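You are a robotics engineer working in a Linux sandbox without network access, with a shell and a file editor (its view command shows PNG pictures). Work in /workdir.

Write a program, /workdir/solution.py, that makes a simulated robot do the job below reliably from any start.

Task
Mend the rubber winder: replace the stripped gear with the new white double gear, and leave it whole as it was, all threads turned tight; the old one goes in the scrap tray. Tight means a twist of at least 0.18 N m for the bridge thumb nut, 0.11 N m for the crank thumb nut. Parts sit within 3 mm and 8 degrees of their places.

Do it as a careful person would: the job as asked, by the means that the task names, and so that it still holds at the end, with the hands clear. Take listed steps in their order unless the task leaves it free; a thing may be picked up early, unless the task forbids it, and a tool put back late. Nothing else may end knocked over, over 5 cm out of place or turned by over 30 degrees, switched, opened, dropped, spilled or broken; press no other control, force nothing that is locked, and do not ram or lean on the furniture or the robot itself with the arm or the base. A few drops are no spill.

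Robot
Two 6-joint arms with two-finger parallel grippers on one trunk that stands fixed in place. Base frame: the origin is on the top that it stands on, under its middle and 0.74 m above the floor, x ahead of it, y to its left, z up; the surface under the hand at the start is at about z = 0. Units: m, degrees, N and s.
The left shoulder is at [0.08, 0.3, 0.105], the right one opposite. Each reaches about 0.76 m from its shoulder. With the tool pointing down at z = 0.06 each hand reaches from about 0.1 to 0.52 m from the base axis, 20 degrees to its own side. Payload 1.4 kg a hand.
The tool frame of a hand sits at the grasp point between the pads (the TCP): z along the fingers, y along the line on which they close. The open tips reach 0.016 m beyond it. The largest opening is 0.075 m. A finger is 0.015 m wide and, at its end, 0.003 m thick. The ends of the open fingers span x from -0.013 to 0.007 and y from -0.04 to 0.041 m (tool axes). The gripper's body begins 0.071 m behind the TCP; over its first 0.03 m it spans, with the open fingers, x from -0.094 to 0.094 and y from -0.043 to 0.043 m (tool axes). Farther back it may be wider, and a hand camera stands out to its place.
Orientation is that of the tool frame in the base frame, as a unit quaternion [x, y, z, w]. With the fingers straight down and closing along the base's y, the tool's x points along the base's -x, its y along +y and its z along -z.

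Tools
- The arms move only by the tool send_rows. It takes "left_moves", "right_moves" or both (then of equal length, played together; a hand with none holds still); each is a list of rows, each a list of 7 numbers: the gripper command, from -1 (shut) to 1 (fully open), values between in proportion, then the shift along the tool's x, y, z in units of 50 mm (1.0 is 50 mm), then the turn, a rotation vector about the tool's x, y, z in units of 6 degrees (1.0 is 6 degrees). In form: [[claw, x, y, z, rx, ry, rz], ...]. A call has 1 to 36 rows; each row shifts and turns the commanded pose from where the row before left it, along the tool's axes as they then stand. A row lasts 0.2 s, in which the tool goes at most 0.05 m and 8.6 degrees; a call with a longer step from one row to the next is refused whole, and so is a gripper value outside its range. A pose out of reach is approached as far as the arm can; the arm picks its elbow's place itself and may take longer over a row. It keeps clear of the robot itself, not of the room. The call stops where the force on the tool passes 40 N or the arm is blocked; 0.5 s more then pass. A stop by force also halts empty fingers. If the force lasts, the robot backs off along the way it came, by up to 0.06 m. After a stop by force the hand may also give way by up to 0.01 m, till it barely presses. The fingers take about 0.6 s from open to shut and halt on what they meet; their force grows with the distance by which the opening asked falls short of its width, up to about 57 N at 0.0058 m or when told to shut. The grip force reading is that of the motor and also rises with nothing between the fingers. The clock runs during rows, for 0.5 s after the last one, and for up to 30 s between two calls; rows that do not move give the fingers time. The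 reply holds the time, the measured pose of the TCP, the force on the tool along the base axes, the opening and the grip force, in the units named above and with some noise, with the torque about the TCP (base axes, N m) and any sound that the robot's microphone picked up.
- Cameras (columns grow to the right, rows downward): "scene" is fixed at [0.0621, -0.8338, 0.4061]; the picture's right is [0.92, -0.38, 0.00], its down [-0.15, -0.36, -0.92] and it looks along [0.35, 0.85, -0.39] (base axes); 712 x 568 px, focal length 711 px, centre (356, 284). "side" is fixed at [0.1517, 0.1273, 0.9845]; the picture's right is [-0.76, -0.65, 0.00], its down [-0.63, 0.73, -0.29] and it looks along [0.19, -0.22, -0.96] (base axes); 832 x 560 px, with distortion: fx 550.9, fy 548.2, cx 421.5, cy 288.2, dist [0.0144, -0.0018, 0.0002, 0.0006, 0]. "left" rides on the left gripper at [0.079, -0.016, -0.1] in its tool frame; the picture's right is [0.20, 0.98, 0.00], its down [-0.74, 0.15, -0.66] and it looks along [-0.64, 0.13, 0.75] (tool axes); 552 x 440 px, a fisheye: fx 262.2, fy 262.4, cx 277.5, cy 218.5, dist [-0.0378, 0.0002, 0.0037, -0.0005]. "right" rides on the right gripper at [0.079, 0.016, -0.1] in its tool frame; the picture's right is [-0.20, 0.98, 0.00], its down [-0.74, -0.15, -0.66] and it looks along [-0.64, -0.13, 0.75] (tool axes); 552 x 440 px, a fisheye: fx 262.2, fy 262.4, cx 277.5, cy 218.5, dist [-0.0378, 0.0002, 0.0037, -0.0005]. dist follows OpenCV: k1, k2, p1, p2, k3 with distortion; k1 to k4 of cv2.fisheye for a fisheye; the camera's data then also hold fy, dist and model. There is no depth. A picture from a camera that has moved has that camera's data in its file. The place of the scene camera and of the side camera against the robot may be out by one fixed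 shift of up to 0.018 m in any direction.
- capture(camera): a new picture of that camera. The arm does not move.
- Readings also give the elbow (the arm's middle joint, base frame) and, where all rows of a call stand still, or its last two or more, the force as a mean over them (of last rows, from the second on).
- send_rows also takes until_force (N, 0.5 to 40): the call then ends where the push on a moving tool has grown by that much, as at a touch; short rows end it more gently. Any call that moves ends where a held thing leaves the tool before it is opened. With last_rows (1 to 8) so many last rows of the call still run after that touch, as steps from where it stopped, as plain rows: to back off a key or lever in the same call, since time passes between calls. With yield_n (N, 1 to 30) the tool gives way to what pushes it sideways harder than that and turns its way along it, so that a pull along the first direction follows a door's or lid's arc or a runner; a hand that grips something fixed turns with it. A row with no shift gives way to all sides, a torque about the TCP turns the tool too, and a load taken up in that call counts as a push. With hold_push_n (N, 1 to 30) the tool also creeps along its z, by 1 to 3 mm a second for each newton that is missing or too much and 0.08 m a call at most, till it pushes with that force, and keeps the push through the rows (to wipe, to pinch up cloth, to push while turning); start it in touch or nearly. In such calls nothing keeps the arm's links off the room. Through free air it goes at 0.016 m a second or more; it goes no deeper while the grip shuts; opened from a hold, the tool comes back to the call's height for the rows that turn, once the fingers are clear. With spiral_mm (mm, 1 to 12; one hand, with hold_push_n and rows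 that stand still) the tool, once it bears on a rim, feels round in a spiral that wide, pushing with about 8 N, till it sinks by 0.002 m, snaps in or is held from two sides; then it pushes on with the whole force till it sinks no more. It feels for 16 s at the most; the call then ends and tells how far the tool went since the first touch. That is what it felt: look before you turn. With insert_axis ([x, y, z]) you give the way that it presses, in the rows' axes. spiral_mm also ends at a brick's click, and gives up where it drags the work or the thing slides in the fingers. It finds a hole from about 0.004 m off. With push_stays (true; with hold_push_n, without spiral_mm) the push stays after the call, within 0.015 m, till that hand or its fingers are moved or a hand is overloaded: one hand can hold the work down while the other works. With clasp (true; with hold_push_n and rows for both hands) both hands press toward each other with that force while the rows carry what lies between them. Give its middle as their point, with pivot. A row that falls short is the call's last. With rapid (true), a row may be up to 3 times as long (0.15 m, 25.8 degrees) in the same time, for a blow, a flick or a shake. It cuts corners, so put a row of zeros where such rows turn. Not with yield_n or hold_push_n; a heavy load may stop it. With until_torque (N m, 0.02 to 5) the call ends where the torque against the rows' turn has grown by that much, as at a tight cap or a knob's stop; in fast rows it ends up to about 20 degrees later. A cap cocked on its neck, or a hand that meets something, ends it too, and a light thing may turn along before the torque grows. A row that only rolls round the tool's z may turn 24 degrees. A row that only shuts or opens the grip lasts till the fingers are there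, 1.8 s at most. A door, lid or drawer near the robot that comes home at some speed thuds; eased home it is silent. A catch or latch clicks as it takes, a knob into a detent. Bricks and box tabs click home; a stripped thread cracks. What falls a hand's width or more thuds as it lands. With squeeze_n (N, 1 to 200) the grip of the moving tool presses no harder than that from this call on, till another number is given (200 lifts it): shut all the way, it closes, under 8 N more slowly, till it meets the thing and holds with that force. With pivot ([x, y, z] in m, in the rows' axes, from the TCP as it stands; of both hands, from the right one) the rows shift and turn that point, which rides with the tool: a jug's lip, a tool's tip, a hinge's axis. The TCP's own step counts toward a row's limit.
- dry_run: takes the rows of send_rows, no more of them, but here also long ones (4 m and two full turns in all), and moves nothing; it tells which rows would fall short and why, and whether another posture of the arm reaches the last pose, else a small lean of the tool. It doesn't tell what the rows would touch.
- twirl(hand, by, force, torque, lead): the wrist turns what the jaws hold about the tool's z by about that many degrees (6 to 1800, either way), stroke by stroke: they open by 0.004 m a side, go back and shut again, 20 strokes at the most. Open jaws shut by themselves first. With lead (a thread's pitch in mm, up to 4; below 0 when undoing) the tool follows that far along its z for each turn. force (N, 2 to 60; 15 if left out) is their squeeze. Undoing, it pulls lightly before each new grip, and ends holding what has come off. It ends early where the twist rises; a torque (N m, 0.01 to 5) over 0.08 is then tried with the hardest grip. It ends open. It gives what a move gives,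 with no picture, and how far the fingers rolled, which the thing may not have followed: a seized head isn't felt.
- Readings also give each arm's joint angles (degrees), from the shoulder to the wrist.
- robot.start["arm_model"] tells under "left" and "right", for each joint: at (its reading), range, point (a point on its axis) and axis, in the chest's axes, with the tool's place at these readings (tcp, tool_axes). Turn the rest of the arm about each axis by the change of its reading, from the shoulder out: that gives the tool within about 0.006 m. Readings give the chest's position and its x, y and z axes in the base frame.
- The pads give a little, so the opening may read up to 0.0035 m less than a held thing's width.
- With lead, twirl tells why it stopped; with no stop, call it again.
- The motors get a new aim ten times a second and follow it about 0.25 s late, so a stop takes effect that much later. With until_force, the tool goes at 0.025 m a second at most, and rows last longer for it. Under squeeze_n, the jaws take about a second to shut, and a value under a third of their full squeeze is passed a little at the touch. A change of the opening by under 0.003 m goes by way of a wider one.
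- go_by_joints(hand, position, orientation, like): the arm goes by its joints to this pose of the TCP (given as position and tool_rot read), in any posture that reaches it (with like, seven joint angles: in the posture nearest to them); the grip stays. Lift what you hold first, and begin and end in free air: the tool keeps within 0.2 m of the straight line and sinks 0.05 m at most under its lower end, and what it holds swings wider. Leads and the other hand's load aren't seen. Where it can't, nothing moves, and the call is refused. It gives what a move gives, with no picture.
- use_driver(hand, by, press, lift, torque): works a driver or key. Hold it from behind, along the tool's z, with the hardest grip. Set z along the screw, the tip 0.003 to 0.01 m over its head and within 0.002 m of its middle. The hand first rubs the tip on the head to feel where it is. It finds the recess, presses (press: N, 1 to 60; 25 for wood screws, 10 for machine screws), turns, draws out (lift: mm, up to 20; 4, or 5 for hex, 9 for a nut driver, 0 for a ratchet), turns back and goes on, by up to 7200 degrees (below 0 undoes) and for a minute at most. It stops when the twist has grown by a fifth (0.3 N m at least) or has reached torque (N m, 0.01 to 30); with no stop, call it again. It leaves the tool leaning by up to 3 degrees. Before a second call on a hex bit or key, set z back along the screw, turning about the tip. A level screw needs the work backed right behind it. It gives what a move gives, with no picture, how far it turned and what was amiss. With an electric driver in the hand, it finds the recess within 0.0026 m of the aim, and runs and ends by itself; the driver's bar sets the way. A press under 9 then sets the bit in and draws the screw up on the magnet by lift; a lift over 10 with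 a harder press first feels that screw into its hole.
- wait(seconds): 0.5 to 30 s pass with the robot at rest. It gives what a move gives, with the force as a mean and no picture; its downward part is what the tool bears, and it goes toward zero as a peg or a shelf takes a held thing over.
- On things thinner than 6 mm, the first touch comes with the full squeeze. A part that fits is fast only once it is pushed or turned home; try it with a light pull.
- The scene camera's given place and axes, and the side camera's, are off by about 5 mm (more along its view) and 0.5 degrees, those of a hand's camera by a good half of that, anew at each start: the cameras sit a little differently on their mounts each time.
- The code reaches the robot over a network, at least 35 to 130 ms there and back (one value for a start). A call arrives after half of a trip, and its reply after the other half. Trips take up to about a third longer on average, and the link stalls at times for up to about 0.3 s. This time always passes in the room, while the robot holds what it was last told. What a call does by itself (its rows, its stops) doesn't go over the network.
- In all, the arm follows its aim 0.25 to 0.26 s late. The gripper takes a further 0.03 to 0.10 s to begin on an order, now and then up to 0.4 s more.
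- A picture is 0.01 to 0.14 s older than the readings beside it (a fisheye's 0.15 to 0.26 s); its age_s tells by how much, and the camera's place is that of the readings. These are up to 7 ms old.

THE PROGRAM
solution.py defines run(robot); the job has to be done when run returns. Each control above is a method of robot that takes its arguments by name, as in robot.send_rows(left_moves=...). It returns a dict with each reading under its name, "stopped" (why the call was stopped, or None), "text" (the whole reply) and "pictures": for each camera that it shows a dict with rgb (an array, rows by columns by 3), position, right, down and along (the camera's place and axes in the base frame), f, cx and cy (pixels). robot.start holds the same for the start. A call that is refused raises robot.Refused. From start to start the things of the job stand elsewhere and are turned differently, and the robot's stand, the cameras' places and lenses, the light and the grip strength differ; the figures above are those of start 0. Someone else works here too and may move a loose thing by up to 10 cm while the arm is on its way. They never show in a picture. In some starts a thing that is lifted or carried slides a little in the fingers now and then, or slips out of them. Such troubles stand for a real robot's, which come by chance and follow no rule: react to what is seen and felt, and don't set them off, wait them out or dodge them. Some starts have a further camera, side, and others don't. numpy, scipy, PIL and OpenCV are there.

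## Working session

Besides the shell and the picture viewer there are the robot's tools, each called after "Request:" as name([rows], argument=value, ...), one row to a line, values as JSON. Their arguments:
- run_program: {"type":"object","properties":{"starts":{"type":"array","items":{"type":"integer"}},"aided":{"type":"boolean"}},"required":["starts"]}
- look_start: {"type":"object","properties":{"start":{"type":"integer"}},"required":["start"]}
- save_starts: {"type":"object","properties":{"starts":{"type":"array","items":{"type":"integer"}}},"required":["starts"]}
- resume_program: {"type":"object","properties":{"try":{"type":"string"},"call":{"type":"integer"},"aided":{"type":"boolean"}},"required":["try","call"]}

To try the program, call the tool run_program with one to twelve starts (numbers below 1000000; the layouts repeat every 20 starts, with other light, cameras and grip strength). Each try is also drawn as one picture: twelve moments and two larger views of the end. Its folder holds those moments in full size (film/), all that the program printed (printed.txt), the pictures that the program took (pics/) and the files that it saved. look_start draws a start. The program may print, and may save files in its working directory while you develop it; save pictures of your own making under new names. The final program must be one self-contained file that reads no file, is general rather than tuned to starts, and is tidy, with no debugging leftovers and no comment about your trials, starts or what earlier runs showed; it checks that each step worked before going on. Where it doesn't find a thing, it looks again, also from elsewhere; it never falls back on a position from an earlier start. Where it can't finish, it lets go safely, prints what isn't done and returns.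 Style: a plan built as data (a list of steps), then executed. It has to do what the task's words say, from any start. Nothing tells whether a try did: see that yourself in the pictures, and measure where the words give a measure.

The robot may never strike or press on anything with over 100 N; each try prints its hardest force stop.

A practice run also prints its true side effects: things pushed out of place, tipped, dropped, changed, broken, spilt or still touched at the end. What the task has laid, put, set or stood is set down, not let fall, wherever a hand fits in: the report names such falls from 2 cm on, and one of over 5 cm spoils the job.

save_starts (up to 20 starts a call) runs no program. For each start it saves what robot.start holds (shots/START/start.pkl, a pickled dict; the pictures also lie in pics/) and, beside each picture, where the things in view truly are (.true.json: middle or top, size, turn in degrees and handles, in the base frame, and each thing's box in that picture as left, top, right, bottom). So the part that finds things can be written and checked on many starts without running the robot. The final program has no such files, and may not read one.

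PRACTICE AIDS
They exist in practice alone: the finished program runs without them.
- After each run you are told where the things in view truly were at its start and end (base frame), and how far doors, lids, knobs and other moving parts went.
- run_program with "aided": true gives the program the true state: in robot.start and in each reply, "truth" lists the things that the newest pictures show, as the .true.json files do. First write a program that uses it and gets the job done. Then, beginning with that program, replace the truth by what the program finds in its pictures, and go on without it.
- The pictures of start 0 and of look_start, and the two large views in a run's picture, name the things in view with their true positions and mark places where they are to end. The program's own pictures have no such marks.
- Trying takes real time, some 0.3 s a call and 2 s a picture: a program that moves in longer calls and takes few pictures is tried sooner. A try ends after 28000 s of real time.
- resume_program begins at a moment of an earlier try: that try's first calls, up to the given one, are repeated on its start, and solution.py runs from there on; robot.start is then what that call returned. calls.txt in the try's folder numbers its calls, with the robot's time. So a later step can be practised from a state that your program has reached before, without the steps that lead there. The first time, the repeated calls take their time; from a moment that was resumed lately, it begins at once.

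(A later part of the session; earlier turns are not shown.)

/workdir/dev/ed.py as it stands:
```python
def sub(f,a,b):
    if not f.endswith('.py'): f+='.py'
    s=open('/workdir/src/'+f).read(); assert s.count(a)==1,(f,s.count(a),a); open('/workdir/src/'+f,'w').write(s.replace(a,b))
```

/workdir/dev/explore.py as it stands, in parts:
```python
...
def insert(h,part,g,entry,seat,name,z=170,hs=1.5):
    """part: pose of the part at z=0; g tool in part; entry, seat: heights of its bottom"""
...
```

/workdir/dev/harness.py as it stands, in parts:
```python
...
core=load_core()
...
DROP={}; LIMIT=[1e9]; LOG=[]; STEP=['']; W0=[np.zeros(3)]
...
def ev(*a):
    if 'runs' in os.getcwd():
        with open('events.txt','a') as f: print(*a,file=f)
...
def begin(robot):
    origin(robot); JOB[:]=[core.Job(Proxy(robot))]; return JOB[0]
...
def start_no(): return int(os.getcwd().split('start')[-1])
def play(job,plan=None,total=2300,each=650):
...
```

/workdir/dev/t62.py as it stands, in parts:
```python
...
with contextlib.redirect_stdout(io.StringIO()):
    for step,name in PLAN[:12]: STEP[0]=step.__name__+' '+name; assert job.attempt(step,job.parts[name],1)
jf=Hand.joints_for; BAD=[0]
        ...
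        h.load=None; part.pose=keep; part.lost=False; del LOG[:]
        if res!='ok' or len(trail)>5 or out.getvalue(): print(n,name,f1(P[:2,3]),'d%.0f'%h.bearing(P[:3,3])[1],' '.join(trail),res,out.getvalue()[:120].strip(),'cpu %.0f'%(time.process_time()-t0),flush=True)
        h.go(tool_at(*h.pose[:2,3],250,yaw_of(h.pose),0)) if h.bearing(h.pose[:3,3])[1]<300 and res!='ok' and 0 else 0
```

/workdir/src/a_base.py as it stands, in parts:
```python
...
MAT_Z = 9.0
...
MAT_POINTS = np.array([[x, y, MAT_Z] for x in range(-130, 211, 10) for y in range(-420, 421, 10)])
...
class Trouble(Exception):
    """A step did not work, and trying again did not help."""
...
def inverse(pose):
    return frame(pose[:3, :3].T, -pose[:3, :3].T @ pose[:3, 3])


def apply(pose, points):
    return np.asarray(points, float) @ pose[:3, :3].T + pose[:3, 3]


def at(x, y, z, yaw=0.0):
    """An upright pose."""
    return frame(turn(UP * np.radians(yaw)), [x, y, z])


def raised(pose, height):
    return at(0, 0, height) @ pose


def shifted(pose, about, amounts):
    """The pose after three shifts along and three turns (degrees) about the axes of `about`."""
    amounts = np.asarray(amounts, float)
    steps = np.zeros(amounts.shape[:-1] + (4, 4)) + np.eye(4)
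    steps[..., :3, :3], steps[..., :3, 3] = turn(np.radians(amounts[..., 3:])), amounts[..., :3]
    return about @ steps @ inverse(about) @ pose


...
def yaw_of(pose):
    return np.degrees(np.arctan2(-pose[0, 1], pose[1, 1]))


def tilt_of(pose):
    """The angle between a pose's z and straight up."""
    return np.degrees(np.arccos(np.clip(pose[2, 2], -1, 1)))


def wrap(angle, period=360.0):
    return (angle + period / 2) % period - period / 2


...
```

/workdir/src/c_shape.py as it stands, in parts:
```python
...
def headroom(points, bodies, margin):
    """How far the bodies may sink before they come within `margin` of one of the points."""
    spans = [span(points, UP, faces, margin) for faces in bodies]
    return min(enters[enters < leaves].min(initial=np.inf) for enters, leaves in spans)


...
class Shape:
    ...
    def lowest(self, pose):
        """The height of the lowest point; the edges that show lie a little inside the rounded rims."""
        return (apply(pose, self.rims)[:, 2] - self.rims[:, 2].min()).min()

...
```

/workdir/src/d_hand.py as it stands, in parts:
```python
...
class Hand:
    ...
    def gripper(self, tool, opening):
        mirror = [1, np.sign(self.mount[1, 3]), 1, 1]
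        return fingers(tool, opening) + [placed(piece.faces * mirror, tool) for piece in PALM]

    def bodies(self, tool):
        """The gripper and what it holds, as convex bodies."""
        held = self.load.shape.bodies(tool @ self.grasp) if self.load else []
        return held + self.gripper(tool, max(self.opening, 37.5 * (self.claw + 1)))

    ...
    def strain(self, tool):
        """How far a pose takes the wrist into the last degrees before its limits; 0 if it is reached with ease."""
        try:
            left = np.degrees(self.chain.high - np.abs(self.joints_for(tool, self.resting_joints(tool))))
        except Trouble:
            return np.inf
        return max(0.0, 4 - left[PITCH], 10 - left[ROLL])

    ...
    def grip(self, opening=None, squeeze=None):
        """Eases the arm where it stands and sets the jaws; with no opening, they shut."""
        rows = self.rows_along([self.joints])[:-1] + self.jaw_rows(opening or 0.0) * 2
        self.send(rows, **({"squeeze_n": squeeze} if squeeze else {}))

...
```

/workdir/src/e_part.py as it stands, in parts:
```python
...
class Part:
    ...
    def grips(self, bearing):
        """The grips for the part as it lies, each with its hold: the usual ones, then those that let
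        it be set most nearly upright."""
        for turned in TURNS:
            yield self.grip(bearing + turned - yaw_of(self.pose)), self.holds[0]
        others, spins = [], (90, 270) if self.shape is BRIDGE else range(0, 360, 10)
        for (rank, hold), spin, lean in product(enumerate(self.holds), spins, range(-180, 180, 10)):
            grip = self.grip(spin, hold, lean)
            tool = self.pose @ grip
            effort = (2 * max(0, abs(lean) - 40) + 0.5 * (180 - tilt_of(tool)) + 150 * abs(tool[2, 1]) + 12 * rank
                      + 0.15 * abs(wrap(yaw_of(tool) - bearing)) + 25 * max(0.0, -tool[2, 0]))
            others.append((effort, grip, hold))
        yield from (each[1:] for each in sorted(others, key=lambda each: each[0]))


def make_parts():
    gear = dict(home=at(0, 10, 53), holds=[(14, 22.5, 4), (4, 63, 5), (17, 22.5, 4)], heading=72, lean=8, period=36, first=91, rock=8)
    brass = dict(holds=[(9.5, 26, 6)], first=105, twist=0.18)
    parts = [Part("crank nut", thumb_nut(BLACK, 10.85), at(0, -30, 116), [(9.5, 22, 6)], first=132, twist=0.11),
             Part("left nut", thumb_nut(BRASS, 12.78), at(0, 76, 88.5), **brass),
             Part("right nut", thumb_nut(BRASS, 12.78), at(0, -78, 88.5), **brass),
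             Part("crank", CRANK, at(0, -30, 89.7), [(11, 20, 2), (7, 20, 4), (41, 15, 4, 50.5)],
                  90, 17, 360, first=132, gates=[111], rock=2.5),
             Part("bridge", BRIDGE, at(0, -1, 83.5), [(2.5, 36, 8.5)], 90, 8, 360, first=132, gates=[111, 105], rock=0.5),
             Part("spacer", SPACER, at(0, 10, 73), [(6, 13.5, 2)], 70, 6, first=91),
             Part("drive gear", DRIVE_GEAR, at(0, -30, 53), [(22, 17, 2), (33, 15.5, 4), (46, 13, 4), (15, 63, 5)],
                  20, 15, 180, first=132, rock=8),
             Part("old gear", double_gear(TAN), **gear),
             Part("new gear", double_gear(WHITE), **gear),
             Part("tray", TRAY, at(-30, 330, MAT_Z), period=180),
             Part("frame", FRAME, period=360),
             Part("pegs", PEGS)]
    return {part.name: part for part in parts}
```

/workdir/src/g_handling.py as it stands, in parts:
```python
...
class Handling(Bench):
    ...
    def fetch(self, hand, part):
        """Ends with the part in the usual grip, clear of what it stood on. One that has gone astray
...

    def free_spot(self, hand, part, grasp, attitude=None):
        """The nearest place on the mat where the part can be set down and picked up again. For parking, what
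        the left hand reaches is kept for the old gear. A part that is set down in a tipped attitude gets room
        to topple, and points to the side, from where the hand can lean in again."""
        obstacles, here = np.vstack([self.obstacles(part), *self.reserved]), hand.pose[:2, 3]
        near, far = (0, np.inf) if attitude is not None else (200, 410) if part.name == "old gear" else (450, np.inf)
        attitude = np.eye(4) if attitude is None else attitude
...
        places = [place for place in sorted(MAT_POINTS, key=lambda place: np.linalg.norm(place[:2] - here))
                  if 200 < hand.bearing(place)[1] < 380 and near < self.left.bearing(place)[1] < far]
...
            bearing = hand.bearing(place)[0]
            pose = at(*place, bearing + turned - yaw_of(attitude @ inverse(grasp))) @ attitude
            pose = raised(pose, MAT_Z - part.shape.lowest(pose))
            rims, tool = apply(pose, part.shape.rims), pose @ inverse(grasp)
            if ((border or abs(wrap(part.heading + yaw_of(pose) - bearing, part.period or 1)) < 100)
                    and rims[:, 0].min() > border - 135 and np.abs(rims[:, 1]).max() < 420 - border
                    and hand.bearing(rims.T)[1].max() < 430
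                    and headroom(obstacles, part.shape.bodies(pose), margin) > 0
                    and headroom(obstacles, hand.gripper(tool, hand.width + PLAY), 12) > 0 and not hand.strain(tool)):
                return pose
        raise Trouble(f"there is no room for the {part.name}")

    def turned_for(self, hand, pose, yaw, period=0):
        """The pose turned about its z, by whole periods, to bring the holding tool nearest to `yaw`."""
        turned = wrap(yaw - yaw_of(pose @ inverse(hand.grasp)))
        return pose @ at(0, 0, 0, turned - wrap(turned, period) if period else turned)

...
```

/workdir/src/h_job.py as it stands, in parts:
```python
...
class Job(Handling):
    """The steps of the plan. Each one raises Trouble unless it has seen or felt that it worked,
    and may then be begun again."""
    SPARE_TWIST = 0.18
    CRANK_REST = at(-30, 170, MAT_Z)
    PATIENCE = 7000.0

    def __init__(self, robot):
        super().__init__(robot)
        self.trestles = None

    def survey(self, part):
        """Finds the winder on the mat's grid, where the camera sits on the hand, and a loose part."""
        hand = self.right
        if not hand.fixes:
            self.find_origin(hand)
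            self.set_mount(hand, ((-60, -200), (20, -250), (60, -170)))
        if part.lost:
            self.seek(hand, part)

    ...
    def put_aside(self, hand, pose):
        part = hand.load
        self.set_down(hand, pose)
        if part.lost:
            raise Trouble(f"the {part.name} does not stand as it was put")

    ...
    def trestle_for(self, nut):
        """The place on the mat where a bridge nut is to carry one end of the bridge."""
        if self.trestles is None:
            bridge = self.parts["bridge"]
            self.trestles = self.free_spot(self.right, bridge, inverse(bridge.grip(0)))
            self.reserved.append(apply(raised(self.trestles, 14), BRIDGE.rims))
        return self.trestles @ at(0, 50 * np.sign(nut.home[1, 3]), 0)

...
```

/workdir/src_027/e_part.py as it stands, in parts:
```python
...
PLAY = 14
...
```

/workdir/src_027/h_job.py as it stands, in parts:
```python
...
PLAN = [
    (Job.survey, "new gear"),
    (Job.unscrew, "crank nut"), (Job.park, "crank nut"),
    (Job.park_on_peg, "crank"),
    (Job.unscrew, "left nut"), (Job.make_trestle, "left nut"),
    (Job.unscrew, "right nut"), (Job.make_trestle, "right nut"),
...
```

```bash
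cd /workdir; cat > dev/e58.py <<'E'
from ed import sub
sub('g_handling','''        for margin, turned, place in product((24, 12), turns, places):
''','''        for (margin, sides), turned, place in product(rooms, turns, places):
''')
sub('g_handling','''        border, turns = (30, (90, -90, 70, -70, 0)) if tilt_of(attitude) > 25 else (0, (0, 45, -45, 90, -90))
''','''        border, rooms, turns = 0, [(24, [0]), (12, [0])], (0, 45, -45, 90, -90)
        if tilt_of(attitude) > 25:
            border, rooms, turns = 30, [(12, [0, 180]), (12, [0])], (90, -90, 70, -70, 0)
''')
sub('g_handling','''                    and headroom(obstacles, hand.gripper(tool, hand.width + PLAY), 12) > 0 and not hand.strain(tool)):
''','''                    and all(headroom(obstacles, hand.gripper(shifted(tool, at(*place), [0, 0, 0, 0, 0, side]), hand.width + PLAY), 12) > 0
                            for side in sides) and not hand.strain(tool)):
''')
E
cd dev; python e58.py; sed -i 's/len(trail)>5 or out.getvalue()/len(trail)>5/' t62.py; (timeout 500 python t62.py 15 drive_gear,crank,crank,crank,new_gear 8 "(-135,150),(-400,150)" > o1.txt 2>&1 &) ; timeout 500 python t62.py 1 crank,left_nut,new_gear 14 "(-135,150),(-400,150)" > o2.txt 2>&1; sleep 15; cat o1.txt o2.txt | sed 's/stand_up>stand_up>set_down>//; s/FAIL a place is out of reach//; s/NEAR.*cpu/cpu/' | grep -v NEAR | cut -c1-200
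```

```text
15 drive gear [-121.3 -210.8] d125 t122  travel>joints_for>joints_for>solve [-127.1 -214.5 228.2] y33.6 t141.5 nosolve from [ 21.  14. 122.  82.  97. -10.]  cpu 26
15 crank [110.5 -24.3] d411 t90 up34 t90 up36 t90 up26 t90 up26 t90 up26 t90 up26 FAIL the crank cannot be taken up  [177.2 -11.9 28.0] y144.0 t149.2 [  21.4    53.42   49.52   86.28   61.37 -127.5 ] 
15 crank [-145.4 -46.6] d209 t90 up25 t90 up34 t90 up36 t90 up0 t21 ok cpu 27
15 crank [-79.2 -198.7] d169 t90 up54 t90 up52 t90 up26 t90 up26 t90 up26 t90 up26 FAIL the crank cannot be taken up  [93.9 -264.0 26.9] y-125.9 t149.7 [  1.24  27.2   94.26  75.86 115.25 131.83] from
   cpu 53
1 crank [71.8 -283.5] d371 t90 up25 t90 up44 t90 up0 t21 ok  cpu 3
1 crank [-60.6 20.0] d343 t143 FAIL there is no room for the crank stand_up>stand_up>free_spot [104.1 -336.7 26.9] y166.3 t149.8 [-15.91  41.45  70.02  86.28  88.57 176.64] from [-15.  20.  90.  70.  
1 crank [40.8 -153.5] d345 t90 FAIL there is no room for the crank stand_up>stand_up>free_spot [86.3 -101.6 27.3] y-85.6 t139.5 [ 29.25  37.74  79.78  76.15 128.5  122.15] from [ 19.  20.  90.  70.  9
1 crank [-99.8 3.9] d305 t90 up36 t90 up26 t33 up0 t21 ok cpu 42
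1 crank [-130.0 -233.1] d165 t90 FAIL there is no room for the crank stand_up>stand_up>free_spot [86.3 -101.6 27.3] y-85.6 t139.5 [ 29.25  37.74  79.78  76.15 128.5  122.15] from [ 19.  20.  90.  70. 
1 crank [133.4 -305.4] d435 t90 up55 t90 up44 t90 up0 t21 ok  cpu 13
1 left nut [-76.4 -272.2] d223 t180 up132 t180 up104 t90 up0 t0 ok  cpu 23
```

```bash
cd /workdir; cat > dev/e59.py <<'E'
from ed import sub
sub('e_part','[(11, 20, 2), (7, 20, 4), (41, 15, 4, 50.5)]','[(11, 20, 2), (41, 15, 4, 50.5), (7, 20, 4)]')
sub('e_part','''            effort = (2 * max(0, abs(lean) - 40) + 0.5 * (180 - tilt_of(tool)) + 150 * abs(tool[2, 1]) + 12 * rank
''','''            left = max(0, abs(lean) - min(46, 28 + hold.height / 2))
            effort = (2 * left + 0.5 * (180 - tilt_of(tool)) + 150 * abs(tool[2, 1]) + 12 * rank
''')
s=open('/workdir/src/g_handling.py').read()
a=s.index('    def free_spot'); b=s.index('    def turned_for')
s=s[:a]+'''    def free_spot(self, hand, part, grasp, attitude=np.eye(4), zone=(0, np.inf)):
        """The nearest place on the mat where the part can be set down and picked up again, within a zone
        of distances from the left arm. A tipped part gets room to topple and is made to point sideways,
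        with room for the hand to lean in from there next."""
        obstacles, here = np.vstack([self.obstacles(part), *self.reserved]), hand.pose[:2, 3]
        places = [place for place in sorted(MAT_POINTS, key=lambda place: np.linalg.norm(place[:2] - here))
                  if 200 < hand.bearing(place)[1] < 380 and zone[0] < self.left.bearing(place)[1] < zone[1]]
        tipped = tilt_of(attitude) > 25
        rooms = [(12, 30, [0, 180]), (12, 30, [0])] if tipped else [(24, 0, [0]), (12, 0, [0])]
        turns = (90, -90, 70, -70, 0) if tipped else (0, 45, -45, 90, -90)
        for (margin, border, sides), turned, place in product(rooms + [(5, 0, [0])], turns, places):
            bearing = hand.bearing(place)[0]
            pose = at(*place, bearing + turned - yaw_of(attitude @ inverse(grasp))) @ attitude
            pose = raised(pose, MAT_Z - part.shape.lowest(pose))
            rims, tool = apply(pose, part.shape.rims), pose @ inverse(grasp)
            tools = (shifted(tool, at(*place), [0, 0, 0, 0, 0, side]) for side in sides)
            if ((tipped or abs(wrap(part.heading + yaw_of(pose) - bearing, part.period or 1)) < 100)
                    and rims[:, 0].min() > border - 135 and np.abs(rims[:, 1]).max() < 420 - border
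                    and hand.bearing(rims.T)[1].max() < 430 and headroom(obstacles, part.shape.bodies(pose), margin) > 0
                    and all(headroom(obstacles, hand.gripper(each, hand.width + PLAY), min(margin, 12)) > 0 for each in tools)
                    and not hand.strain(tool)):
                return pose
        raise Trouble(f"there is no room for the {part.name}")

'''+s[b:]
open('/workdir/src/g_handling.py','w').write(s)
sub('h_job','''        hand = self.right
        self.fetch(hand, part)
        self.put_aside(hand, self.free_spot(hand, part, hand.grasp))
''','''        hand, zone = self.right, self.BOTH_HANDS if part.name == "old gear" else self.RIGHT_HAND
        self.fetch(hand, part)
        self.put_aside(hand, self.free_spot(hand, part, hand.grasp, zone=zone))
''')
sub('h_job','inverse(bridge.grip(0)))','inverse(bridge.grip(0)), zone=self.RIGHT_HAND)')
sub('h_job','''    PATIENCE = 7000.0
''','''    PATIENCE = 7000.0
    # Zones for parking, as distances from the left arm: what it reaches is kept for the old gear.
    BOTH_HANDS, RIGHT_HAND = (200, 410), (450, np.inf)
''')
E
cd dev; python e59.py; sed -i 's/PLAN\[:12\]/PLAN[:int(os.environ.get("UPTO",12))]/' t62.py; (UPTO=4 timeout 300 python t62.py 15 crank 20 "(-135,150),(-400,150)" > o1.txt 2>&1 &) ; UPTO=4 timeout 300 python t62.py 1 crank 20 "(-135,150),(-400,150)" > o2.txt 2>&1; sleep 10; cat o1.txt o2.txt | sed 's/stand_up>stand_up>set_down>//; s/FAIL a place is out of reach//; s/NEAR.*//' | grep "^[0-9]" | cut -c1-200
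```

```text
15 crank [22.4 116.0] d437 t90 up64 t90 up42 t90 up0 t21 ok  cpu 11
15 crank [113.2 -40.9] d405 t90 up44 t90 up42 t90 up0 t21 ok  cpu 11
15 crank [110.5 -24.3] d411 t90 up34 t90 up42 t90 up0 t21 ok  cpu 8
1 crank [-99.5 -177.1] d203 t90 up64 t90 up52 t90 up0 t21 ok  cpu 9
1 crank [116.2 -133.6] d422 t90 up34 t90 up52 t90 up0 t21 ok  cpu 10
1 crank [71.8 -283.5] d371 t90 up25 t90 up44 t90 up0 t22 ok  cpu 6
1 crank [-60.6 20.0] d343 t143 up54 t90 up42 t90 up0 t21 ok  cpu 11
1 crank [40.8 -153.5] d345 t90 up44 t90 up52 t90 up0 t21 ok  cpu 13
```

```bash
cd /workdir; cp -r src src_028; cat > solution.py <<'E'
import sys; sys.path.insert(0,'/workdir/dev')
from harness import *
def run(robot):
    n=start_no(); r=np.random.default_rng(n); steps=['%s %s'%(s.__name__,p) for s,p in core.PLAN if s.__name__ not in('survey','screw','stand_clear','unscrew')]
    first=n%12<5
    for s in (steps[:8] if first else steps[8:]):
        if r.random()<(0.85 if 'crank' in s[-5:] else 0.5): DROP[s]=int(r.integers(5,34))
    ev('DROPS',DROP); job=begin(robot)
    play(job,core.PLAN[:13] if first else None,total=3300,each=1100)
E
cp solution.py dev/sol_drops.py; (cd dev; timeout 100 python mock.py 0 | tail -1 | cut -c1-150)
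```

```text
0 [-295. -130.] t 1209 calls 533 cpu 52 new gear(-82,-235,y-99) crank nut(79,-130,y-19) left nut(-110,99,y16) right nut(-112,-1,y128) bridge(-112,48,y
```

Request:
run_program(starts=[74,75,76,77,78,79,80,81,82,83,84,85], aided=true)

```text
start 74: the program ran to its end; ended at 854 s after 346 calls; force stops 0; side effects: none; picture: runs/028_start74/film.png
truly, at the start (base frame, m): pinion middle [0.355, -0.12, 0.068], turned -90.0 degrees; white double gear middle [0.263, -0.35, 0.019], turned 12.0 degrees; drive gear middle [0.355, -0.2, 0.082], turned -90.0 degrees; gear bridge middle [0.355, -0.171, 0.086], turned -90.0 degrees; crank middle [0.355, -0.174, 0.115], turned -90.0 degrees; bridge thumb nut middle [0.355, -0.094, 0.096], turned -90.0 degrees; bridge thumb nut middle [0.355, -0.248, 0.096], turned -90.0 degrees; crank thumb nut middle [0.355, -0.2, 0.123], turned -90.0 degrees; stripped gear middle [0.355, -0.16, 0.063], turned -90.0 degrees; scrap tray top [0.325, 0.16, 0.013], turned -90.0 degrees; winder frame middle [0.355, -0.17, 0.071], turned -90.0 degrees; winder board middle [0.395, -0.17, 0.014], turned -90.0 degrees; scrap tray middle [0.325, 0.16, 0.022], turned -90.0 degrees; winder leaflet middle [0.685, -0.17, 0.133], turned -90.0 degrees; ring weight middle [0.335, -0.71, 0.01], turned -90.0 degrees; ring weight middle [0.27, -0.71, 0.01], turned -90.0 degrees
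truly, at the end (base frame, m): pinion middle [0.355, -0.12, 0.068], turned -90.0 degrees; white double gear middle [0.355, -0.16, 0.063], turned 90.0 degrees; drive gear middle [0.426, -0.37, 0.038], turned -122.0 degrees; spacer collar middle [0.365, -0.34, 0.014], turned -109.0 degrees; gear bridge middle [0.364, -0.45, 0.026], turned 156.0 degrees; crank middle [0.325, 0.025, 0.035], turned -91.0 degrees; bridge thumb nut middle [0.411, -0.47, 0.016], turned 1.0 degrees; bridge thumb nut middle [0.318, -0.429, 0.016], turned 94.0 degrees; crank thumb nut middle [0.437, -0.301, 0.016], turned 23.0 degrees; stripped gear middle [0.256, -0.052, 0.019], turned -110.0 degrees; scrap tray top [0.325, 0.16, 0.013], turned -90.0 degrees; winder frame middle [0.355, -0.17, 0.071], turned -90.0 degrees; winder board middle [0.395, -0.17, 0.014], turned -90.0 degrees; scrap tray middle [0.325, 0.16, 0.022], turned -90.0 degrees; winder leaflet middle [0.685, -0.17, 0.133], turned -90.0 degrees
Trouble: the crank has slipped out.
Trouble: the spacer has slipped out.
done 853.4 cpu 138

start 75: the program ran to its end; ended at 914 s after 376 calls; force stops 0; side effects: none; picture: runs/028_start75/film.png
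truly, at the start (base frame, m): pinion middle [0.305, -0.02, 0.068], turned -90.0 degrees; white double gear middle [0.307, -0.319, 0.019], turned -168.0 degrees; drive gear middle [0.305, -0.1, 0.082], turned -90.0 degrees; gear bridge middle [0.305, -0.071, 0.086], turned -90.0 degrees; crank middle [0.305, -0.074, 0.115], turned -90.0 degrees; bridge thumb nut middle [0.305, 0.006, 0.096], turned -90.0 degrees; bridge thumb nut middle [0.305, -0.148, 0.096], turned -90.0 degrees; crank thumb nut middle [0.305, -0.1, 0.123], turned -90.0 degrees; stripped gear middle [0.305, -0.06, 0.063], turned -90.0 degrees; scrap tray top [0.275, 0.26, 0.013], turned -90.0 degrees; scrap tray middle [0.275, 0.26, 0.022], turned -90.0 degrees; winder board middle [0.345, -0.07, 0.014], turned -90.0 degrees; winder frame middle [0.305, -0.07, 0.071], turned -90.0 degrees; winder leaflet middle [0.635, -0.07, 0.133], turned -90.0 degrees; ring weight middle [0.285, -0.61, 0.01], turned -90.0 degrees; ring weight middle [0.22, -0.61, 0.01], turned -90.0 degrees
truly, at the end (base frame, m): pinion middle [0.305, -0.02, 0.068], turned -90.0 degrees; white double gear middle [0.305, -0.059, 0.063], turned -90.0 degrees; drive gear middle [0.405, -0.25, 0.038], turned -103.0 degrees; spacer collar middle [0.345, -0.23, 0.014], turned -145.0 degrees; gear bridge middle [0.282, -0.385, 0.026], turned 158.0 degrees; crank middle [0.276, 0.125, 0.035], turned -90.0 degrees; bridge thumb nut middle [0.332, -0.406, 0.016], turned -30.0 degrees; bridge thumb nut middle [0.238, -0.369, 0.016], turned 22.0 degrees; crank thumb nut middle [0.404, -0.182, 0.016], turned 20.0 degrees; stripped gear middle [0.204, 0.048, 0.019], turned -92.0 degrees; scrap tray top [0.275, 0.26, 0.013], turned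 -90.0 degrees; winder frame middle [0.305, -0.07, 0.071], turned -90.0 degrees; winder board middle [0.345, -0.07, 0.014], turned -90.0 degrees; scrap tray middle [0.275, 0.26, 0.022], turned -90.0 degrees; winder leaflet middle [0.635, -0.07, 0.133], turned -90.0 degrees
Trouble: the crank nut has slipped out.
Trouble: the crank has slipped out.
done 913.6 cpu 148

start 76: the program ran to its end; ended at 1477 s after 536 calls; force stops 0; side effects: none; picture: runs/028_start76/film.png
truly, at the start (base frame, m): pinion middle [0.355, -0.12, 0.068], turned -90.0 degrees; white double gear middle [0.27, -0.384, 0.019], turned 99.0 degrees; drive gear middle [0.355, -0.2, 0.082], turned -90.0 degrees; spacer collar middle [0.355, -0.16, 0.078], turned -90.0 degrees; gear bridge middle [0.355, -0.171, 0.086], turned -90.0 degrees; crank middle [0.355, -0.174, 0.115], turned -90.0 degrees; bridge thumb nut middle [0.355, -0.094, 0.096], turned -90.0 degrees; bridge thumb nut middle [0.355, -0.248, 0.096], turned -90.0 degrees; crank thumb nut middle [0.355, -0.2, 0.123], turned -90.0 degrees; stripped gear middle [0.355, -0.16, 0.063], turned -90.0 degrees; scrap tray top [0.325, 0.16, 0.013], turned -90.0 degrees; winder frame middle [0.355, -0.17, 0.071], turned -90.0 degrees; winder board middle [0.395, -0.17, 0.014], turned -90.0 degrees; scrap tray middle [0.325, 0.16, 0.022], turned -90.0 degrees; winder leaflet middle [0.685, -0.17, 0.133], turned -90.0 degrees; ring weight middle [0.335, -0.71, 0.01], turned -90.0 degrees
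truly, at the end (base frame, m): pinion middle [0.354, -0.12, 0.068], turned -90.0 degrees; white double gear middle [0.27, -0.384, 0.019], turned 99.0 degrees; drive gear middle [0.414, -0.368, 0.038], turned -125.0 degrees; spacer collar middle [0.356, -0.341, 0.014], turned -167.0 degrees; gear bridge middle [0.335, -0.509, 0.026], turned 143.0 degrees; crank middle [0.325, 0.024, 0.035], turned -91.0 degrees; bridge thumb nut middle [0.372, -0.538, 0.016], turned -13.0 degrees; bridge thumb nut middle [0.294, -0.478, 0.016], turned 95.0 degrees; crank thumb nut middle [0.436, -0.301, 0.016], turned 27.0 degrees; stripped gear middle [0.259, -0.563, 0.019], turned 53.0 degrees; scrap tray top [0.325, 0.16, 0.013], turned -90.0 degrees; scrap tray middle [0.325, 0.16, 0.022], turned -90.0 degrees; winder frame middle [0.355, -0.17, 0.071], turned -90.0 degrees; winder board middle [0.395, -0.17, 0.014], turned -90.0 degrees; ring weight middle [0.335, -0.71, 0.01], turned -90.0 degrees; ring weight middle [0.27, -0.71, 0.01], turned -90.0 degrees
Trouble: the bridge has slipped out.
Trouble: the old gear has slipped out.
Trouble: the jaws missed the old gear.
Trouble: the mat is not to be seen.
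Trouble: the mat is not to be seen.
Trouble: the mat is not to be seen.
Trouble: the mat is not to be seen.
Trouble: the mat is not to be seen.
Trouble: the mat is not to be seen.
Trouble: the old gear is not where it was.
Trouble: the jaws missed the old gear.
GAVE UP gave up park old gear 1471.3

start 77: the program ran to its end; ended at 2007 s after 712 calls; force stops 0; side effects: none; picture: runs/028_start77/film.png
truly, at the start (base frame, m): pinion middle [0.305, -0.12, 0.068], turned -90.0 degrees; white double gear middle [0.319, -0.442, 0.019], turned 95.0 degrees; drive gear middle [0.305, -0.2, 0.082], turned -90.0 degrees; gear bridge middle [0.305, -0.171, 0.086], turned -90.0 degrees; crank middle [0.305, -0.174, 0.115], turned -90.0 degrees; bridge thumb nut middle [0.305, -0.094, 0.096], turned -90.0 degrees; bridge thumb nut middle [0.305, -0.248, 0.096], turned -90.0 degrees; crank thumb nut middle [0.305, -0.2, 0.123], turned -90.0 degrees; stripped gear middle [0.305, -0.16, 0.063], turned -90.0 degrees; scrap tray top [0.275, 0.16, 0.013], turned -90.0 degrees; winder board middle [0.345, -0.17, 0.014], turned -90.0 degrees; winder frame middle [0.305, -0.17, 0.071], turned -90.0 degrees; scrap tray middle [0.275, 0.16, 0.022], turned -90.0 degrees; winder leaflet middle [0.635, -0.17, 0.133], turned -90.0 degrees; ring weight middle [0.285, -0.71, 0.01], turned -90.0 degrees
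truly, at the end (base frame, m): pinion middle [0.305, -0.12, 0.068], turned -90.0 degrees; white double gear middle [0.305, -0.16, 0.063], turned -161.0 degrees; drive gear middle [0.305, -0.2, 0.082], turned -91.0 degrees; spacer collar middle [0.305, -0.16, 0.078], turned 23.0 degrees; gear bridge middle [0.361, -0.241, 0.027], turned -100.0 degrees; crank middle [0.276, 0.025, 0.035], turned -91.0 degrees; bridge thumb nut middle [0.443, -0.317, 0.016], turned -7.0 degrees; bridge thumb nut middle [0.365, -0.314, 0.016], turned 71.0 degrees; crank thumb nut middle [0.435, -0.19, 0.016], turned 39.0 degrees; stripped gear middle [0.207, -0.049, 0.019], turned -101.0 degrees; scrap tray top [0.275, 0.16, 0.013], turned -90.0 degrees; winder frame middle [0.305, -0.17, 0.071], turned -90.0 degrees; winder board middle [0.345, -0.17, 0.014], turned -90.0 degrees; scrap tray middle [0.275, 0.16, 0.022], turned -90.0 degrees; winder leaflet middle [0.635, -0.17, 0.133], turned -90.0 degrees
Trouble: the spacer has slipped out.
Trouble: the bridge has slipped out.
Trouble: the bridge cannot be taken up.
Trouble: the bridge cannot be taken up.
Trouble: the bridge cannot be taken up.
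TIMEOUT timeout put_on bridge 2007.2

start 78: the program ran to its end; ended at 2443 s after 986 calls; force stops 0; side effects: none; picture: runs/028_start78/film.png
truly, at the start (base frame, m): pinion middle [0.355, -0.12, 0.068], turned -90.0 degrees; white double gear middle [0.242, -0.216, 0.019], turned -95.0 degrees; drive gear middle [0.355, -0.2, 0.082], turned -90.0 degrees; gear bridge middle [0.355, -0.171, 0.086], turned -90.0 degrees; crank middle [0.355, -0.174, 0.115], turned -90.0 degrees; bridge thumb nut middle [0.355, -0.094, 0.096], turned -90.0 degrees; bridge thumb nut middle [0.355, -0.248, 0.096], turned -90.0 degrees; crank thumb nut middle [0.355, -0.2, 0.123], turned -90.0 degrees; stripped gear middle [0.355, -0.16, 0.063], turned -90.0 degrees; scrap tray top [0.325, 0.16, 0.013], turned -90.0 degrees; winder frame middle [0.355, -0.17, 0.071], turned -90.0 degrees; winder board middle [0.395, -0.17, 0.014], turned -90.0 degrees; scrap tray middle [0.325, 0.16, 0.022], turned -90.0 degrees; winder leaflet middle [0.685, -0.17, 0.133], turned -90.0 degrees; ring weight middle [0.335, -0.71, 0.01], turned -90.0 degrees
truly, at the end (base frame, m): pinion middle [0.355, -0.12, 0.068], turned -95.0 degrees; white double gear middle [0.355, -0.16, 0.063], turned -90.0 degrees; drive gear middle [0.355, -0.2, 0.082], turned -90.0 degrees; gear bridge middle [0.355, -0.171, 0.086], turned -90.0 degrees; crank middle [0.355, -0.174, 0.115], turned -90.0 degrees; bridge thumb nut middle [0.355, -0.094, 0.096], turned 41.0 degrees; bridge thumb nut middle [0.355, -0.248, 0.096], turned 67.0 degrees; crank thumb nut middle [0.355, -0.2, 0.123], turned 13.0 degrees; stripped gear middle [0.324, 0.159, 0.023], turned -116.0 degrees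; scrap tray top [0.325, 0.16, 0.013], turned -90.0 degrees; winder frame middle [0.355, -0.17, 0.071], turned -90.0 degrees; scrap tray middle [0.325, 0.16, 0.022], turned -90.0 degrees; winder board middle [0.395, -0.17, 0.014], turned -90.0 degrees; ring weight middle [0.335, -0.71, 0.01], turned -90.0 degrees; ring weight middle [0.27, -0.71, 0.01], turned -90.0 degrees; bare wing panel middle [0.139, -0.695, 0.014], turned 90.0 degrees
Trouble: the new gear has slipped out.
Trouble: the drive gear does not go onto its pin.
Trouble: the bridge has slipped out.
Trouble: the bridge does not go onto its pin.
Trouble: the left nut has slipped out.
Trouble: the crank has slipped out.
Trouble: the jaws missed the crank.
done 2442.5 cpu 440

start 79: the program ran to its end; ended at 1834 s after 649 calls; force stops 0; side effects: none; picture: runs/028_start79/film.png
truly, at the start (base frame, m): pinion middle [0.355, -0.02, 0.068], turned -90.0 degrees; white double gear middle [0.28, -0.248, 0.019], turned -109.0 degrees; drive gear middle [0.355, -0.1, 0.082], turned -90.0 degrees; gear bridge middle [0.355, -0.071, 0.086], turned -90.0 degrees; crank middle [0.355, -0.074, 0.115], turned -90.0 degrees; bridge thumb nut middle [0.355, 0.006, 0.096], turned -90.0 degrees; bridge thumb nut middle [0.355, -0.148, 0.096], turned -90.0 degrees; crank thumb nut middle [0.355, -0.1, 0.123], turned -90.0 degrees; stripped gear middle [0.355, -0.06, 0.063], turned -90.0 degrees; scrap tray top [0.325, 0.26, 0.013], turned -90.0 degrees; scrap tray middle [0.325, 0.26, 0.022], turned -90.0 degrees; winder frame middle [0.355, -0.07, 0.071], turned -90.0 degrees; winder board middle [0.395, -0.07, 0.014], turned -90.0 degrees; ring weight middle [0.335, -0.61, 0.01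], turned -90.0 degrees; winder leaflet middle [0.685, -0.07, 0.133], turned -90.0 degrees; ring weight middle [0.27, -0.61, 0.01], turned -90.0 degrees
truly, at the end (base frame, m): pinion middle [0.355, -0.02, 0.068], turned 134.0 degrees; white double gear middle [0.355, -0.06, 0.063], turned -10.0 degrees; drive gear middle [0.355, -0.1, 0.082], turned 89.0 degrees; spacer collar middle [0.355, -0.06, 0.078], turned -79.0 degrees; gear bridge middle [0.37, -0.083, 0.1], turned -132.0 degrees; crank middle [0.325, 0.124, 0.035], turned -90.0 degrees; bridge thumb nut middle [0.401, -0.333, 0.016], turned -6.0 degrees; bridge thumb nut middle [0.304, -0.324, 0.016], turned 48.0 degrees; crank thumb nut middle [0.393, -0.24, 0.016], turned 36.0 degrees; stripped gear middle [0.254, 0.01, 0.019], turned -105.0 degrees; scrap tray top [0.325, 0.26, 0.013], turned -90.0 degrees; scrap tray middle [0.325, 0.26, 0.022], turned -90.0 degrees; ring weight middle [0.27, -0.61, 0.01], turned -90.0 degrees; ring weight middle [0.335, -0.61, 0.01], turned -90.0 degrees; bare wing panel middle [0.139, -0.595, 0.014], turned 90.0 degrees; ring weight middle [0.27, -0.675, 0.01], turned -90.0 degrees
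Trouble: the drive gear has slipped out.
Trouble: the spacer has slipped out.
Trouble: the bridge has slipped out.
Trouble: the bridge cannot be reached where it lies.
Trouble: the bridge cannot be reached where it lies.
Trouble: the bridge cannot be reached where it lies.
Trouble: the bridge cannot be reached where it lies.
Trouble: the bridge cannot be reached where it lies.
Trouble: the bridge cannot be reached where it lies.
Trouble: the bridge cannot be reached where it lies.
Trouble: the bridge cannot be reached where it lies.
Trouble: the bridge cannot be reached where it lies.
GAVE UP gave up put_on bridge 1828.8

start 80: the program ran to its end; ended at 723 s after 293 calls; force stops 0; side effects: none; picture: runs/028_start80/film.png
truly, at the start (base frame, m): pinion middle [0.355, -0.12, 0.068], turned -90.0 degrees; white double gear middle [0.273, -0.405, 0.019], turned 171.0 degrees; drive gear middle [0.355, -0.2, 0.082], turned -90.0 degrees; spacer collar middle [0.355, -0.16, 0.078], turned -90.0 degrees; gear bridge middle [0.355, -0.171, 0.086], turned -90.0 degrees; crank middle [0.355, -0.174, 0.115], turned -90.0 degrees; bridge thumb nut middle [0.355, -0.094, 0.096], turned -90.0 degrees; bridge thumb nut middle [0.355, -0.248, 0.096], turned -90.0 degrees; crank thumb nut middle [0.355, -0.2, 0.123], turned -90.0 degrees; stripped gear middle [0.355, -0.16, 0.063], turned -90.0 degrees; scrap tray top [0.325, 0.16, 0.013], turned -90.0 degrees; winder frame middle [0.355, -0.17, 0.071], turned -90.0 degrees; winder board middle [0.395, -0.17, 0.014], turned -90.0 degrees; scrap tray middle [0.325, 0.16, 0.022], turned -90.0 degrees; winder leaflet middle [0.685, -0.17, 0.133], turned -90.0 degrees; ring weight middle [0.335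, -0.71, 0.01], turned -90.0 degrees
truly, at the end (base frame, m): pinion middle [0.355, -0.12, 0.068], turned -90.0 degrees; white double gear middle [0.273, -0.405, 0.019], turned 171.0 degrees; drive gear middle [0.282, -0.32, 0.038], turned -115.0 degrees; spacer collar middle [0.246, -0.27, 0.014], turned -150.0 degrees; gear bridge middle [0.254, -0.102, 0.026], turned -92.0 degrees; crank middle [0.325, 0.025, 0.035], turned -90.0 degrees; bridge thumb nut middle [0.257, -0.049, 0.016], turned 69.0 degrees; bridge thumb nut middle [0.253, -0.15, 0.016], turned -146.0 degrees; crank thumb nut middle [0.364, -0.348, 0.016], turned 20.0 degrees; stripped gear middle [0.426, -0.32, 0.019], turned -164.0 degrees; scrap tray top [0.325, 0.16, 0.013], turned -90.0 degrees; scrap tray middle [0.325, 0.16, 0.022], turned -90.0 degrees; winder frame middle [0.355, -0.17, 0.071], turned -90.0 degrees; winder board middle [0.395, -0.17, 0.014], turned -90.0 degrees; ring weight middle [0.27, -0.71, 0.01], turned -90.0 degrees; ring weight middle [0.335, -0.71, 0.01], turned -90.0 degrees
Trouble: there is no room for the old gear.
Trouble: there is no room for the old gear.
Trouble: there is no room for the old gear.
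Trouble: there is no room for the old gear.
Trouble: there is no room for the old gear.
Trouble: there is no room for the old gear.
Trouble: there is no room for the old gear.
Trouble: there is no room for the old gear.
Trouble: there is no room for the old gear.
Trouble: there is no room for the old gear.
GAVE UP gave up park old gear 698.8

start 81: the program ran to its end; ended at 2172 s after 807 calls; force stops 0; side effects: none; picture: runs/028_start81/film.png
truly, at the start (base frame, m): pinion middle [0.355, -0.02, 0.068], turned -90.0 degrees; white double gear middle [0.328, -0.324, 0.019], turned -54.0 degrees; drive gear middle [0.355, -0.1, 0.082], turned -90.0 degrees; gear bridge middle [0.355, -0.071, 0.086], turned -90.0 degrees; crank middle [0.355, -0.074, 0.115], turned -90.0 degrees; bridge thumb nut middle [0.355, 0.006, 0.096], turned -90.0 degrees; bridge thumb nut middle [0.355, -0.148, 0.096], turned -90.0 degrees; crank thumb nut middle [0.355, -0.1, 0.123], turned -90.0 degrees; stripped gear middle [0.355, -0.06, 0.063], turned -90.0 degrees; scrap tray top [0.325, 0.26, 0.013], turned -90.0 degrees; scrap tray middle [0.325, 0.26, 0.022], turned -90.0 degrees; winder frame middle [0.355, -0.07, 0.071], turned -90.0 degrees; winder board middle [0.395, -0.07, 0.014], turned -90.0 degrees; ring weight middle [0.335, -0.61, 0.01], turned -90.0 degrees; ring weight middle [0.27, -0.61, 0.01], turned -90.0 degrees; winder leaflet middle [0.685, -0.07, 0.133], turned -90.0 degrees
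truly, at the end (base frame, m): pinion middle [0.355, -0.019, 0.068], turned -83.0 degrees; white double gear middle [0.355, -0.06, 0.063], turned 52.0 degrees; drive gear middle [0.355, -0.1, 0.082], turned -90.0 degrees; gear bridge middle [0.354, -0.07, 0.087], turned -90.0 degrees; crank middle [0.324, 0.125, 0.035], turned -90.0 degrees; bridge thumb nut middle [0.582, 0.038, 0.019], turned 26.0 degrees; bridge thumb nut middle [0.355, -0.148, 0.096], turned 61.0 degrees; crank thumb nut middle [0.385, -0.252, 0.02], turned -1.0 degrees; stripped gear middle [0.256, 0.009, 0.019], turned -105.0 degrees; scrap tray top [0.325, 0.26, 0.013], turned -90.0 degrees; scrap tray middle [0.325, 0.26, 0.022], turned -90.0 degrees; ring weight middle [0.27, -0.61, 0.01], turned -90.0 degrees; ring weight middle [0.335, -0.61, 0.01], turned -90.0 degrees; bare wing panel middle [0.139, -0.595, 0.014], turned 90.0 degrees; ring weight middle [0.27, -0.675, 0.01], turned -90.0 degrees; ring weight middle [0.335, -0.675, 0.01], turned -90.0 degrees
Trouble: the new gear has slipped out.
Trouble: the bridge has slipped out.
Trouble: the left nut has slipped out.
Trouble: the left nut is not where it was.
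Trouble: the mat is not to be seen.
Trouble: the mat is not to be seen.
Trouble: the mat is not to be seen.
Trouble: the mat is not to be seen.
Trouble: the mat is not to be seen.
Trouble: the mat is not to be seen.
Trouble: the mat is not to be seen.
Trouble: the mat is not to be seen.
GAVE UP gave up put_on left nut 2163.0

start 82: the program ran to its end; ended at 2167 s after 707 calls; force stops 0; side effects: none; picture: runs/028_start82/film.png
truly, at the start (base frame, m): pinion middle [0.305, -0.12, 0.068], turned -90.0 degrees; white double gear middle [0.303, -0.381, 0.019], turned -56.0 degrees; drive gear middle [0.305, -0.2, 0.082], turned -90.0 degrees; gear bridge middle [0.305, -0.171, 0.086], turned -90.0 degrees; crank middle [0.305, -0.174, 0.115], turned -90.0 degrees; bridge thumb nut middle [0.305, -0.094, 0.096], turned -90.0 degrees; bridge thumb nut middle [0.305, -0.248, 0.096], turned -90.0 degrees; crank thumb nut middle [0.305, -0.2, 0.123], turned -90.0 degrees; stripped gear middle [0.305, -0.16, 0.063], turned -90.0 degrees; scrap tray top [0.275, 0.16, 0.013], turned -90.0 degrees; winder board middle [0.345, -0.17, 0.014], turned -90.0 degrees; winder frame middle [0.305, -0.17, 0.071], turned -90.0 degrees; scrap tray middle [0.275, 0.16, 0.022], turned -90.0 degrees; winder leaflet middle [0.635, -0.17, 0.133], turned -90.0 degrees; ring weight middle [0.285, -0.71, 0.01], turned -90.0 degrees
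truly, at the end (base frame, m): pinion middle [0.305, -0.12, 0.068], turned -91.0 degrees; white double gear middle [0.305, -0.16, 0.063], turned 20.0 degrees; drive gear middle [0.305, -0.2, 0.082], turned -93.0 degrees; spacer collar middle [0.305, -0.16, 0.078], turned -84.0 degrees; gear bridge middle [0.267, -0.235, 0.075], turned -128.0 degrees; crank middle [0.276, 0.025, 0.035], turned -90.0 degrees; bridge thumb nut middle [0.296, -0.464, 0.016], turned -35.0 degrees; bridge thumb nut middle [0.213, -0.408, 0.016], turned 46.0 degrees; crank thumb nut middle [0.392, -0.291, 0.016], turned 29.0 degrees; stripped gear middle [0.205, -0.05, 0.019], turned -102.0 degrees; scrap tray top [0.275, 0.16, 0.013], turned -90.0 degrees; scrap tray middle [0.275, 0.16, 0.022], turned -90.0 degrees; winder frame middle [0.305, -0.17, 0.071], turned -90.0 degrees; winder board middle [0.345, -0.17, 0.014], turned -90.0 degrees; ring weight middle [0.285, -0.71, 0.01], turned -90.0 degrees; ring weight middle [0.22, -0.71, 0.01], turned -90.0 degrees
Trouble: the spacer has slipped out.
Trouble: the bridge has slipped out.
Trouble: the bridge cannot be reached where it lies.
Trouble: the bridge cannot be reached where it lies.
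Trouble: the bridge cannot be reached where it lies.
Trouble: the bridge is not to be found.
Trouble: the bridge cannot be reached where it lies.
Trouble: the bridge cannot be reached where it lies.
Trouble: the bridge cannot be reached where it lies.
Trouble: the bridge cannot be reached where it lies.
Trouble: the bridge cannot be reached where it lies.
GAVE UP gave up put_on bridge 2161.8

start 83: the program ran to its end; ended at 2592 s after 1041 calls; force stops 0; side effects: none; picture: runs/028_start83/film.png
truly, at the start (base frame, m): pinion middle [0.355, -0.12, 0.068], turned -90.0 degrees; white double gear middle [0.228, -0.278, 0.019], turned 159.0 degrees; drive gear middle [0.355, -0.2, 0.082], turned -90.0 degrees; gear bridge middle [0.355, -0.171, 0.086], turned -90.0 degrees; crank middle [0.355, -0.174, 0.115], turned -90.0 degrees; bridge thumb nut middle [0.355, -0.094, 0.096], turned -90.0 degrees; bridge thumb nut middle [0.355, -0.248, 0.096], turned -90.0 degrees; crank thumb nut middle [0.355, -0.2, 0.123], turned -90.0 degrees; stripped gear middle [0.355, -0.16, 0.063], turned -90.0 degrees; scrap tray top [0.325, 0.16, 0.013], turned -90.0 degrees; winder frame middle [0.355, -0.17, 0.071], turned -90.0 degrees; winder board middle [0.395, -0.17, 0.014], turned -90.0 degrees; scrap tray middle [0.325, 0.16, 0.022], turned -90.0 degrees; winder leaflet middle [0.685, -0.17, 0.133], turned -90.0 degrees; ring weight middle [0.335, -0.71, 0.01], turned -90.0 degrees
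truly, at the end (base frame, m): pinion middle [0.354, -0.12, 0.068], turned -155.0 degrees; white double gear middle [0.355, -0.16, 0.063], turned -154.0 degrees; drive gear middle [0.355, -0.2, 0.082], turned -91.0 degrees; gear bridge middle [0.354, -0.171, 0.086], turned -90.0 degrees; crank middle [0.355, -0.174, 0.115], turned -91.0 degrees; bridge thumb nut middle [0.355, -0.094, 0.096], turned -179.0 degrees; bridge thumb nut middle [0.355, -0.248, 0.096], turned 95.0 degrees; crank thumb nut middle [0.355, -0.2, 0.123], turned -145.0 degrees; stripped gear middle [0.325, 0.159, 0.023], turned -118.0 degrees; scrap tray top [0.325, 0.16, 0.013], turned -90.0 degrees; winder frame middle [0.355, -0.17, 0.071], turned -90.0 degrees; scrap tray middle [0.325, 0.16, 0.022], turned -90.0 degrees; winder board middle [0.395, -0.17, 0.014], turned -90.0 degrees; ring weight middle [0.335, -0.71, 0.01], turned -90.0 degrees; ring weight middle [0.27, -0.71, 0.01], turned -90.0 degrees; bare wing panel middle [0.139, -0.695, 0.014], turned 90.0 degrees
Trouble: the new gear has slipped out.
Trouble: the drive gear is not where it was.
Trouble: the drive gear has turned over in the jaws.
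Trouble: the spacer has slipped out.
Trouble: the bridge has slipped out.
Trouble: the left nut has slipped out.
Trouble: the crank has slipped out.
Trouble: the crank nut has slipped out.
done 2591.5 cpu 481

start 84: the program ran to its end; ended at 1668 s after 524 calls; force stops 0; side effects: none; picture: runs/028_start84/film.png
truly, at the start (base frame, m): pinion middle [0.305, -0.12, 0.068], turned -90.0 degrees; white double gear middle [0.197, -0.257, 0.019], turned 137.0 degrees; drive gear middle [0.305, -0.2, 0.082], turned -90.0 degrees; gear bridge middle [0.305, -0.171, 0.086], turned -90.0 degrees; crank middle [0.305, -0.174, 0.115], turned -90.0 degrees; bridge thumb nut middle [0.305, -0.094, 0.096], turned -90.0 degrees; bridge thumb nut middle [0.305, -0.248, 0.096], turned -90.0 degrees; crank thumb nut middle [0.305, -0.2, 0.123], turned -90.0 degrees; stripped gear middle [0.305, -0.16, 0.063], turned -90.0 degrees; scrap tray top [0.275, 0.16, 0.013], turned -90.0 degrees; winder board middle [0.345, -0.17, 0.014], turned -90.0 degrees; winder frame middle [0.305, -0.17, 0.071], turned -90.0 degrees; scrap tray middle [0.275, 0.16, 0.022], turned -90.0 degrees; winder leaflet middle [0.635, -0.17, 0.133], turned -90.0 degrees; ring weight middle [0.285, -0.71, 0.01], turned -90.0 degrees
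truly, at the end (base frame, m): pinion middle [0.305, -0.12, 0.068], turned -90.0 degrees; white double gear middle [0.197, -0.257, 0.019], turned 138.0 degrees; drive gear middle [0.304, -0.2, 0.082], turned -91.0 degrees; spacer collar middle [0.305, -0.16, 0.078], turned -90.0 degrees; gear bridge middle [0.378, -0.289, 0.012], turned -91.0 degrees; crank middle [0.275, 0.025, 0.035], turned -90.0 degrees; bridge thumb nut middle [0.442, -0.367, 0.016], turned -4.0 degrees; bridge thumb nut middle [0.343, -0.35, 0.016], turned 124.0 degrees; crank thumb nut middle [0.383, -0.408, 0.016], turned 2.0 degrees; stripped gear middle [0.305, -0.16, 0.063], turned -90.0 degrees; scrap tray top [0.275, 0.16, 0.013], turned -90.0 degrees; winder frame middle [0.305, -0.17, 0.071], turned -90.0 degrees; winder board middle [0.345, -0.17, 0.014], turned -90.0 degrees; scrap tray middle [0.275, 0.16, 0.022], turned -90.0 degrees; winder leaflet middle [0.635, -0.17, 0.133], turned -90.0 degrees
Trouble: the bridge has slipped out.
Trouble: the bridge cannot be taken up.
Trouble: the bridge cannot be taken up.
TIMEOUT timeout park_on_trestles bridge 1667.8

start 85: the program ran to its end; ended at 1109 s after 424 calls; force stops 0; side effects: none; picture: runs/028_start85/film.png
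truly, at the start (base frame, m): pinion middle [0.355, -0.12, 0.068], turned -90.0 degrees; white double gear middle [0.249, -0.399, 0.019], turned -125.0 degrees; drive gear middle [0.355, -0.2, 0.082], turned -90.0 degrees; gear bridge middle [0.355, -0.171, 0.086], turned -90.0 degrees; crank middle [0.355, -0.174, 0.115], turned -90.0 degrees; bridge thumb nut middle [0.355, -0.094, 0.096], turned -90.0 degrees; bridge thumb nut middle [0.355, -0.248, 0.096], turned -90.0 degrees; crank thumb nut middle [0.355, -0.2, 0.123], turned -90.0 degrees; stripped gear middle [0.355, -0.16, 0.063], turned -90.0 degrees; scrap tray top [0.325, 0.16, 0.013], turned -90.0 degrees; winder frame middle [0.355, -0.17, 0.071], turned -90.0 degrees; winder board middle [0.395, -0.17, 0.014], turned -90.0 degrees; scrap tray middle [0.325, 0.16, 0.022], turned -90.0 degrees; winder leaflet middle [0.685, -0.17, 0.133], turned -90.0 degrees; ring weight middle [0.335, -0.71, 0.01], turned -90.0 degrees; ring weight middle [0.27, -0.71, 0.01], turned -90.0 degrees
truly, at the end (base frame, m): pinion middle [0.355, -0.12, 0.068], turned -90.0 degrees; white double gear middle [0.355, -0.16, 0.063], turned -18.0 degrees; drive gear middle [0.387, -0.339, 0.038], turned -117.0 degrees; spacer collar middle [0.296, -0.331, 0.014], turned -168.0 degrees; gear bridge middle [0.246, -0.143, 0.026], turned -95.0 degrees; crank middle [0.326, 0.025, 0.035], turned -90.0 degrees; bridge thumb nut middle [0.25, -0.089, 0.016], turned 85.0 degrees; bridge thumb nut middle [0.241, -0.192, 0.016], turned -178.0 degrees; crank thumb nut middle [0.443, -0.299, 0.016], turned 27.0 degrees; stripped gear middle [0.256, 0.009, 0.019], turned -104.0 degrees; scrap tray top [0.325, 0.16, 0.013], turned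 -90.0 degrees; winder frame middle [0.355, -0.17, 0.071], turned -90.0 degrees; winder board middle [0.395, -0.17, 0.014], turned -90.0 degrees; scrap tray middle [0.325, 0.16, 0.022], turned -90.0 degrees; winder leaflet middle [0.685, -0.17, 0.133], turned -90.0 degrees
Trouble: the crank has slipped out.
Trouble: the left nut has slipped out.
Trouble: the right arm halted: test drop.
Trouble: the drive gear has slipped out.
Trouble: the old gear has slipped out.
Trouble: the old gear is not where it was.
done 1109.4 cpu 213
```

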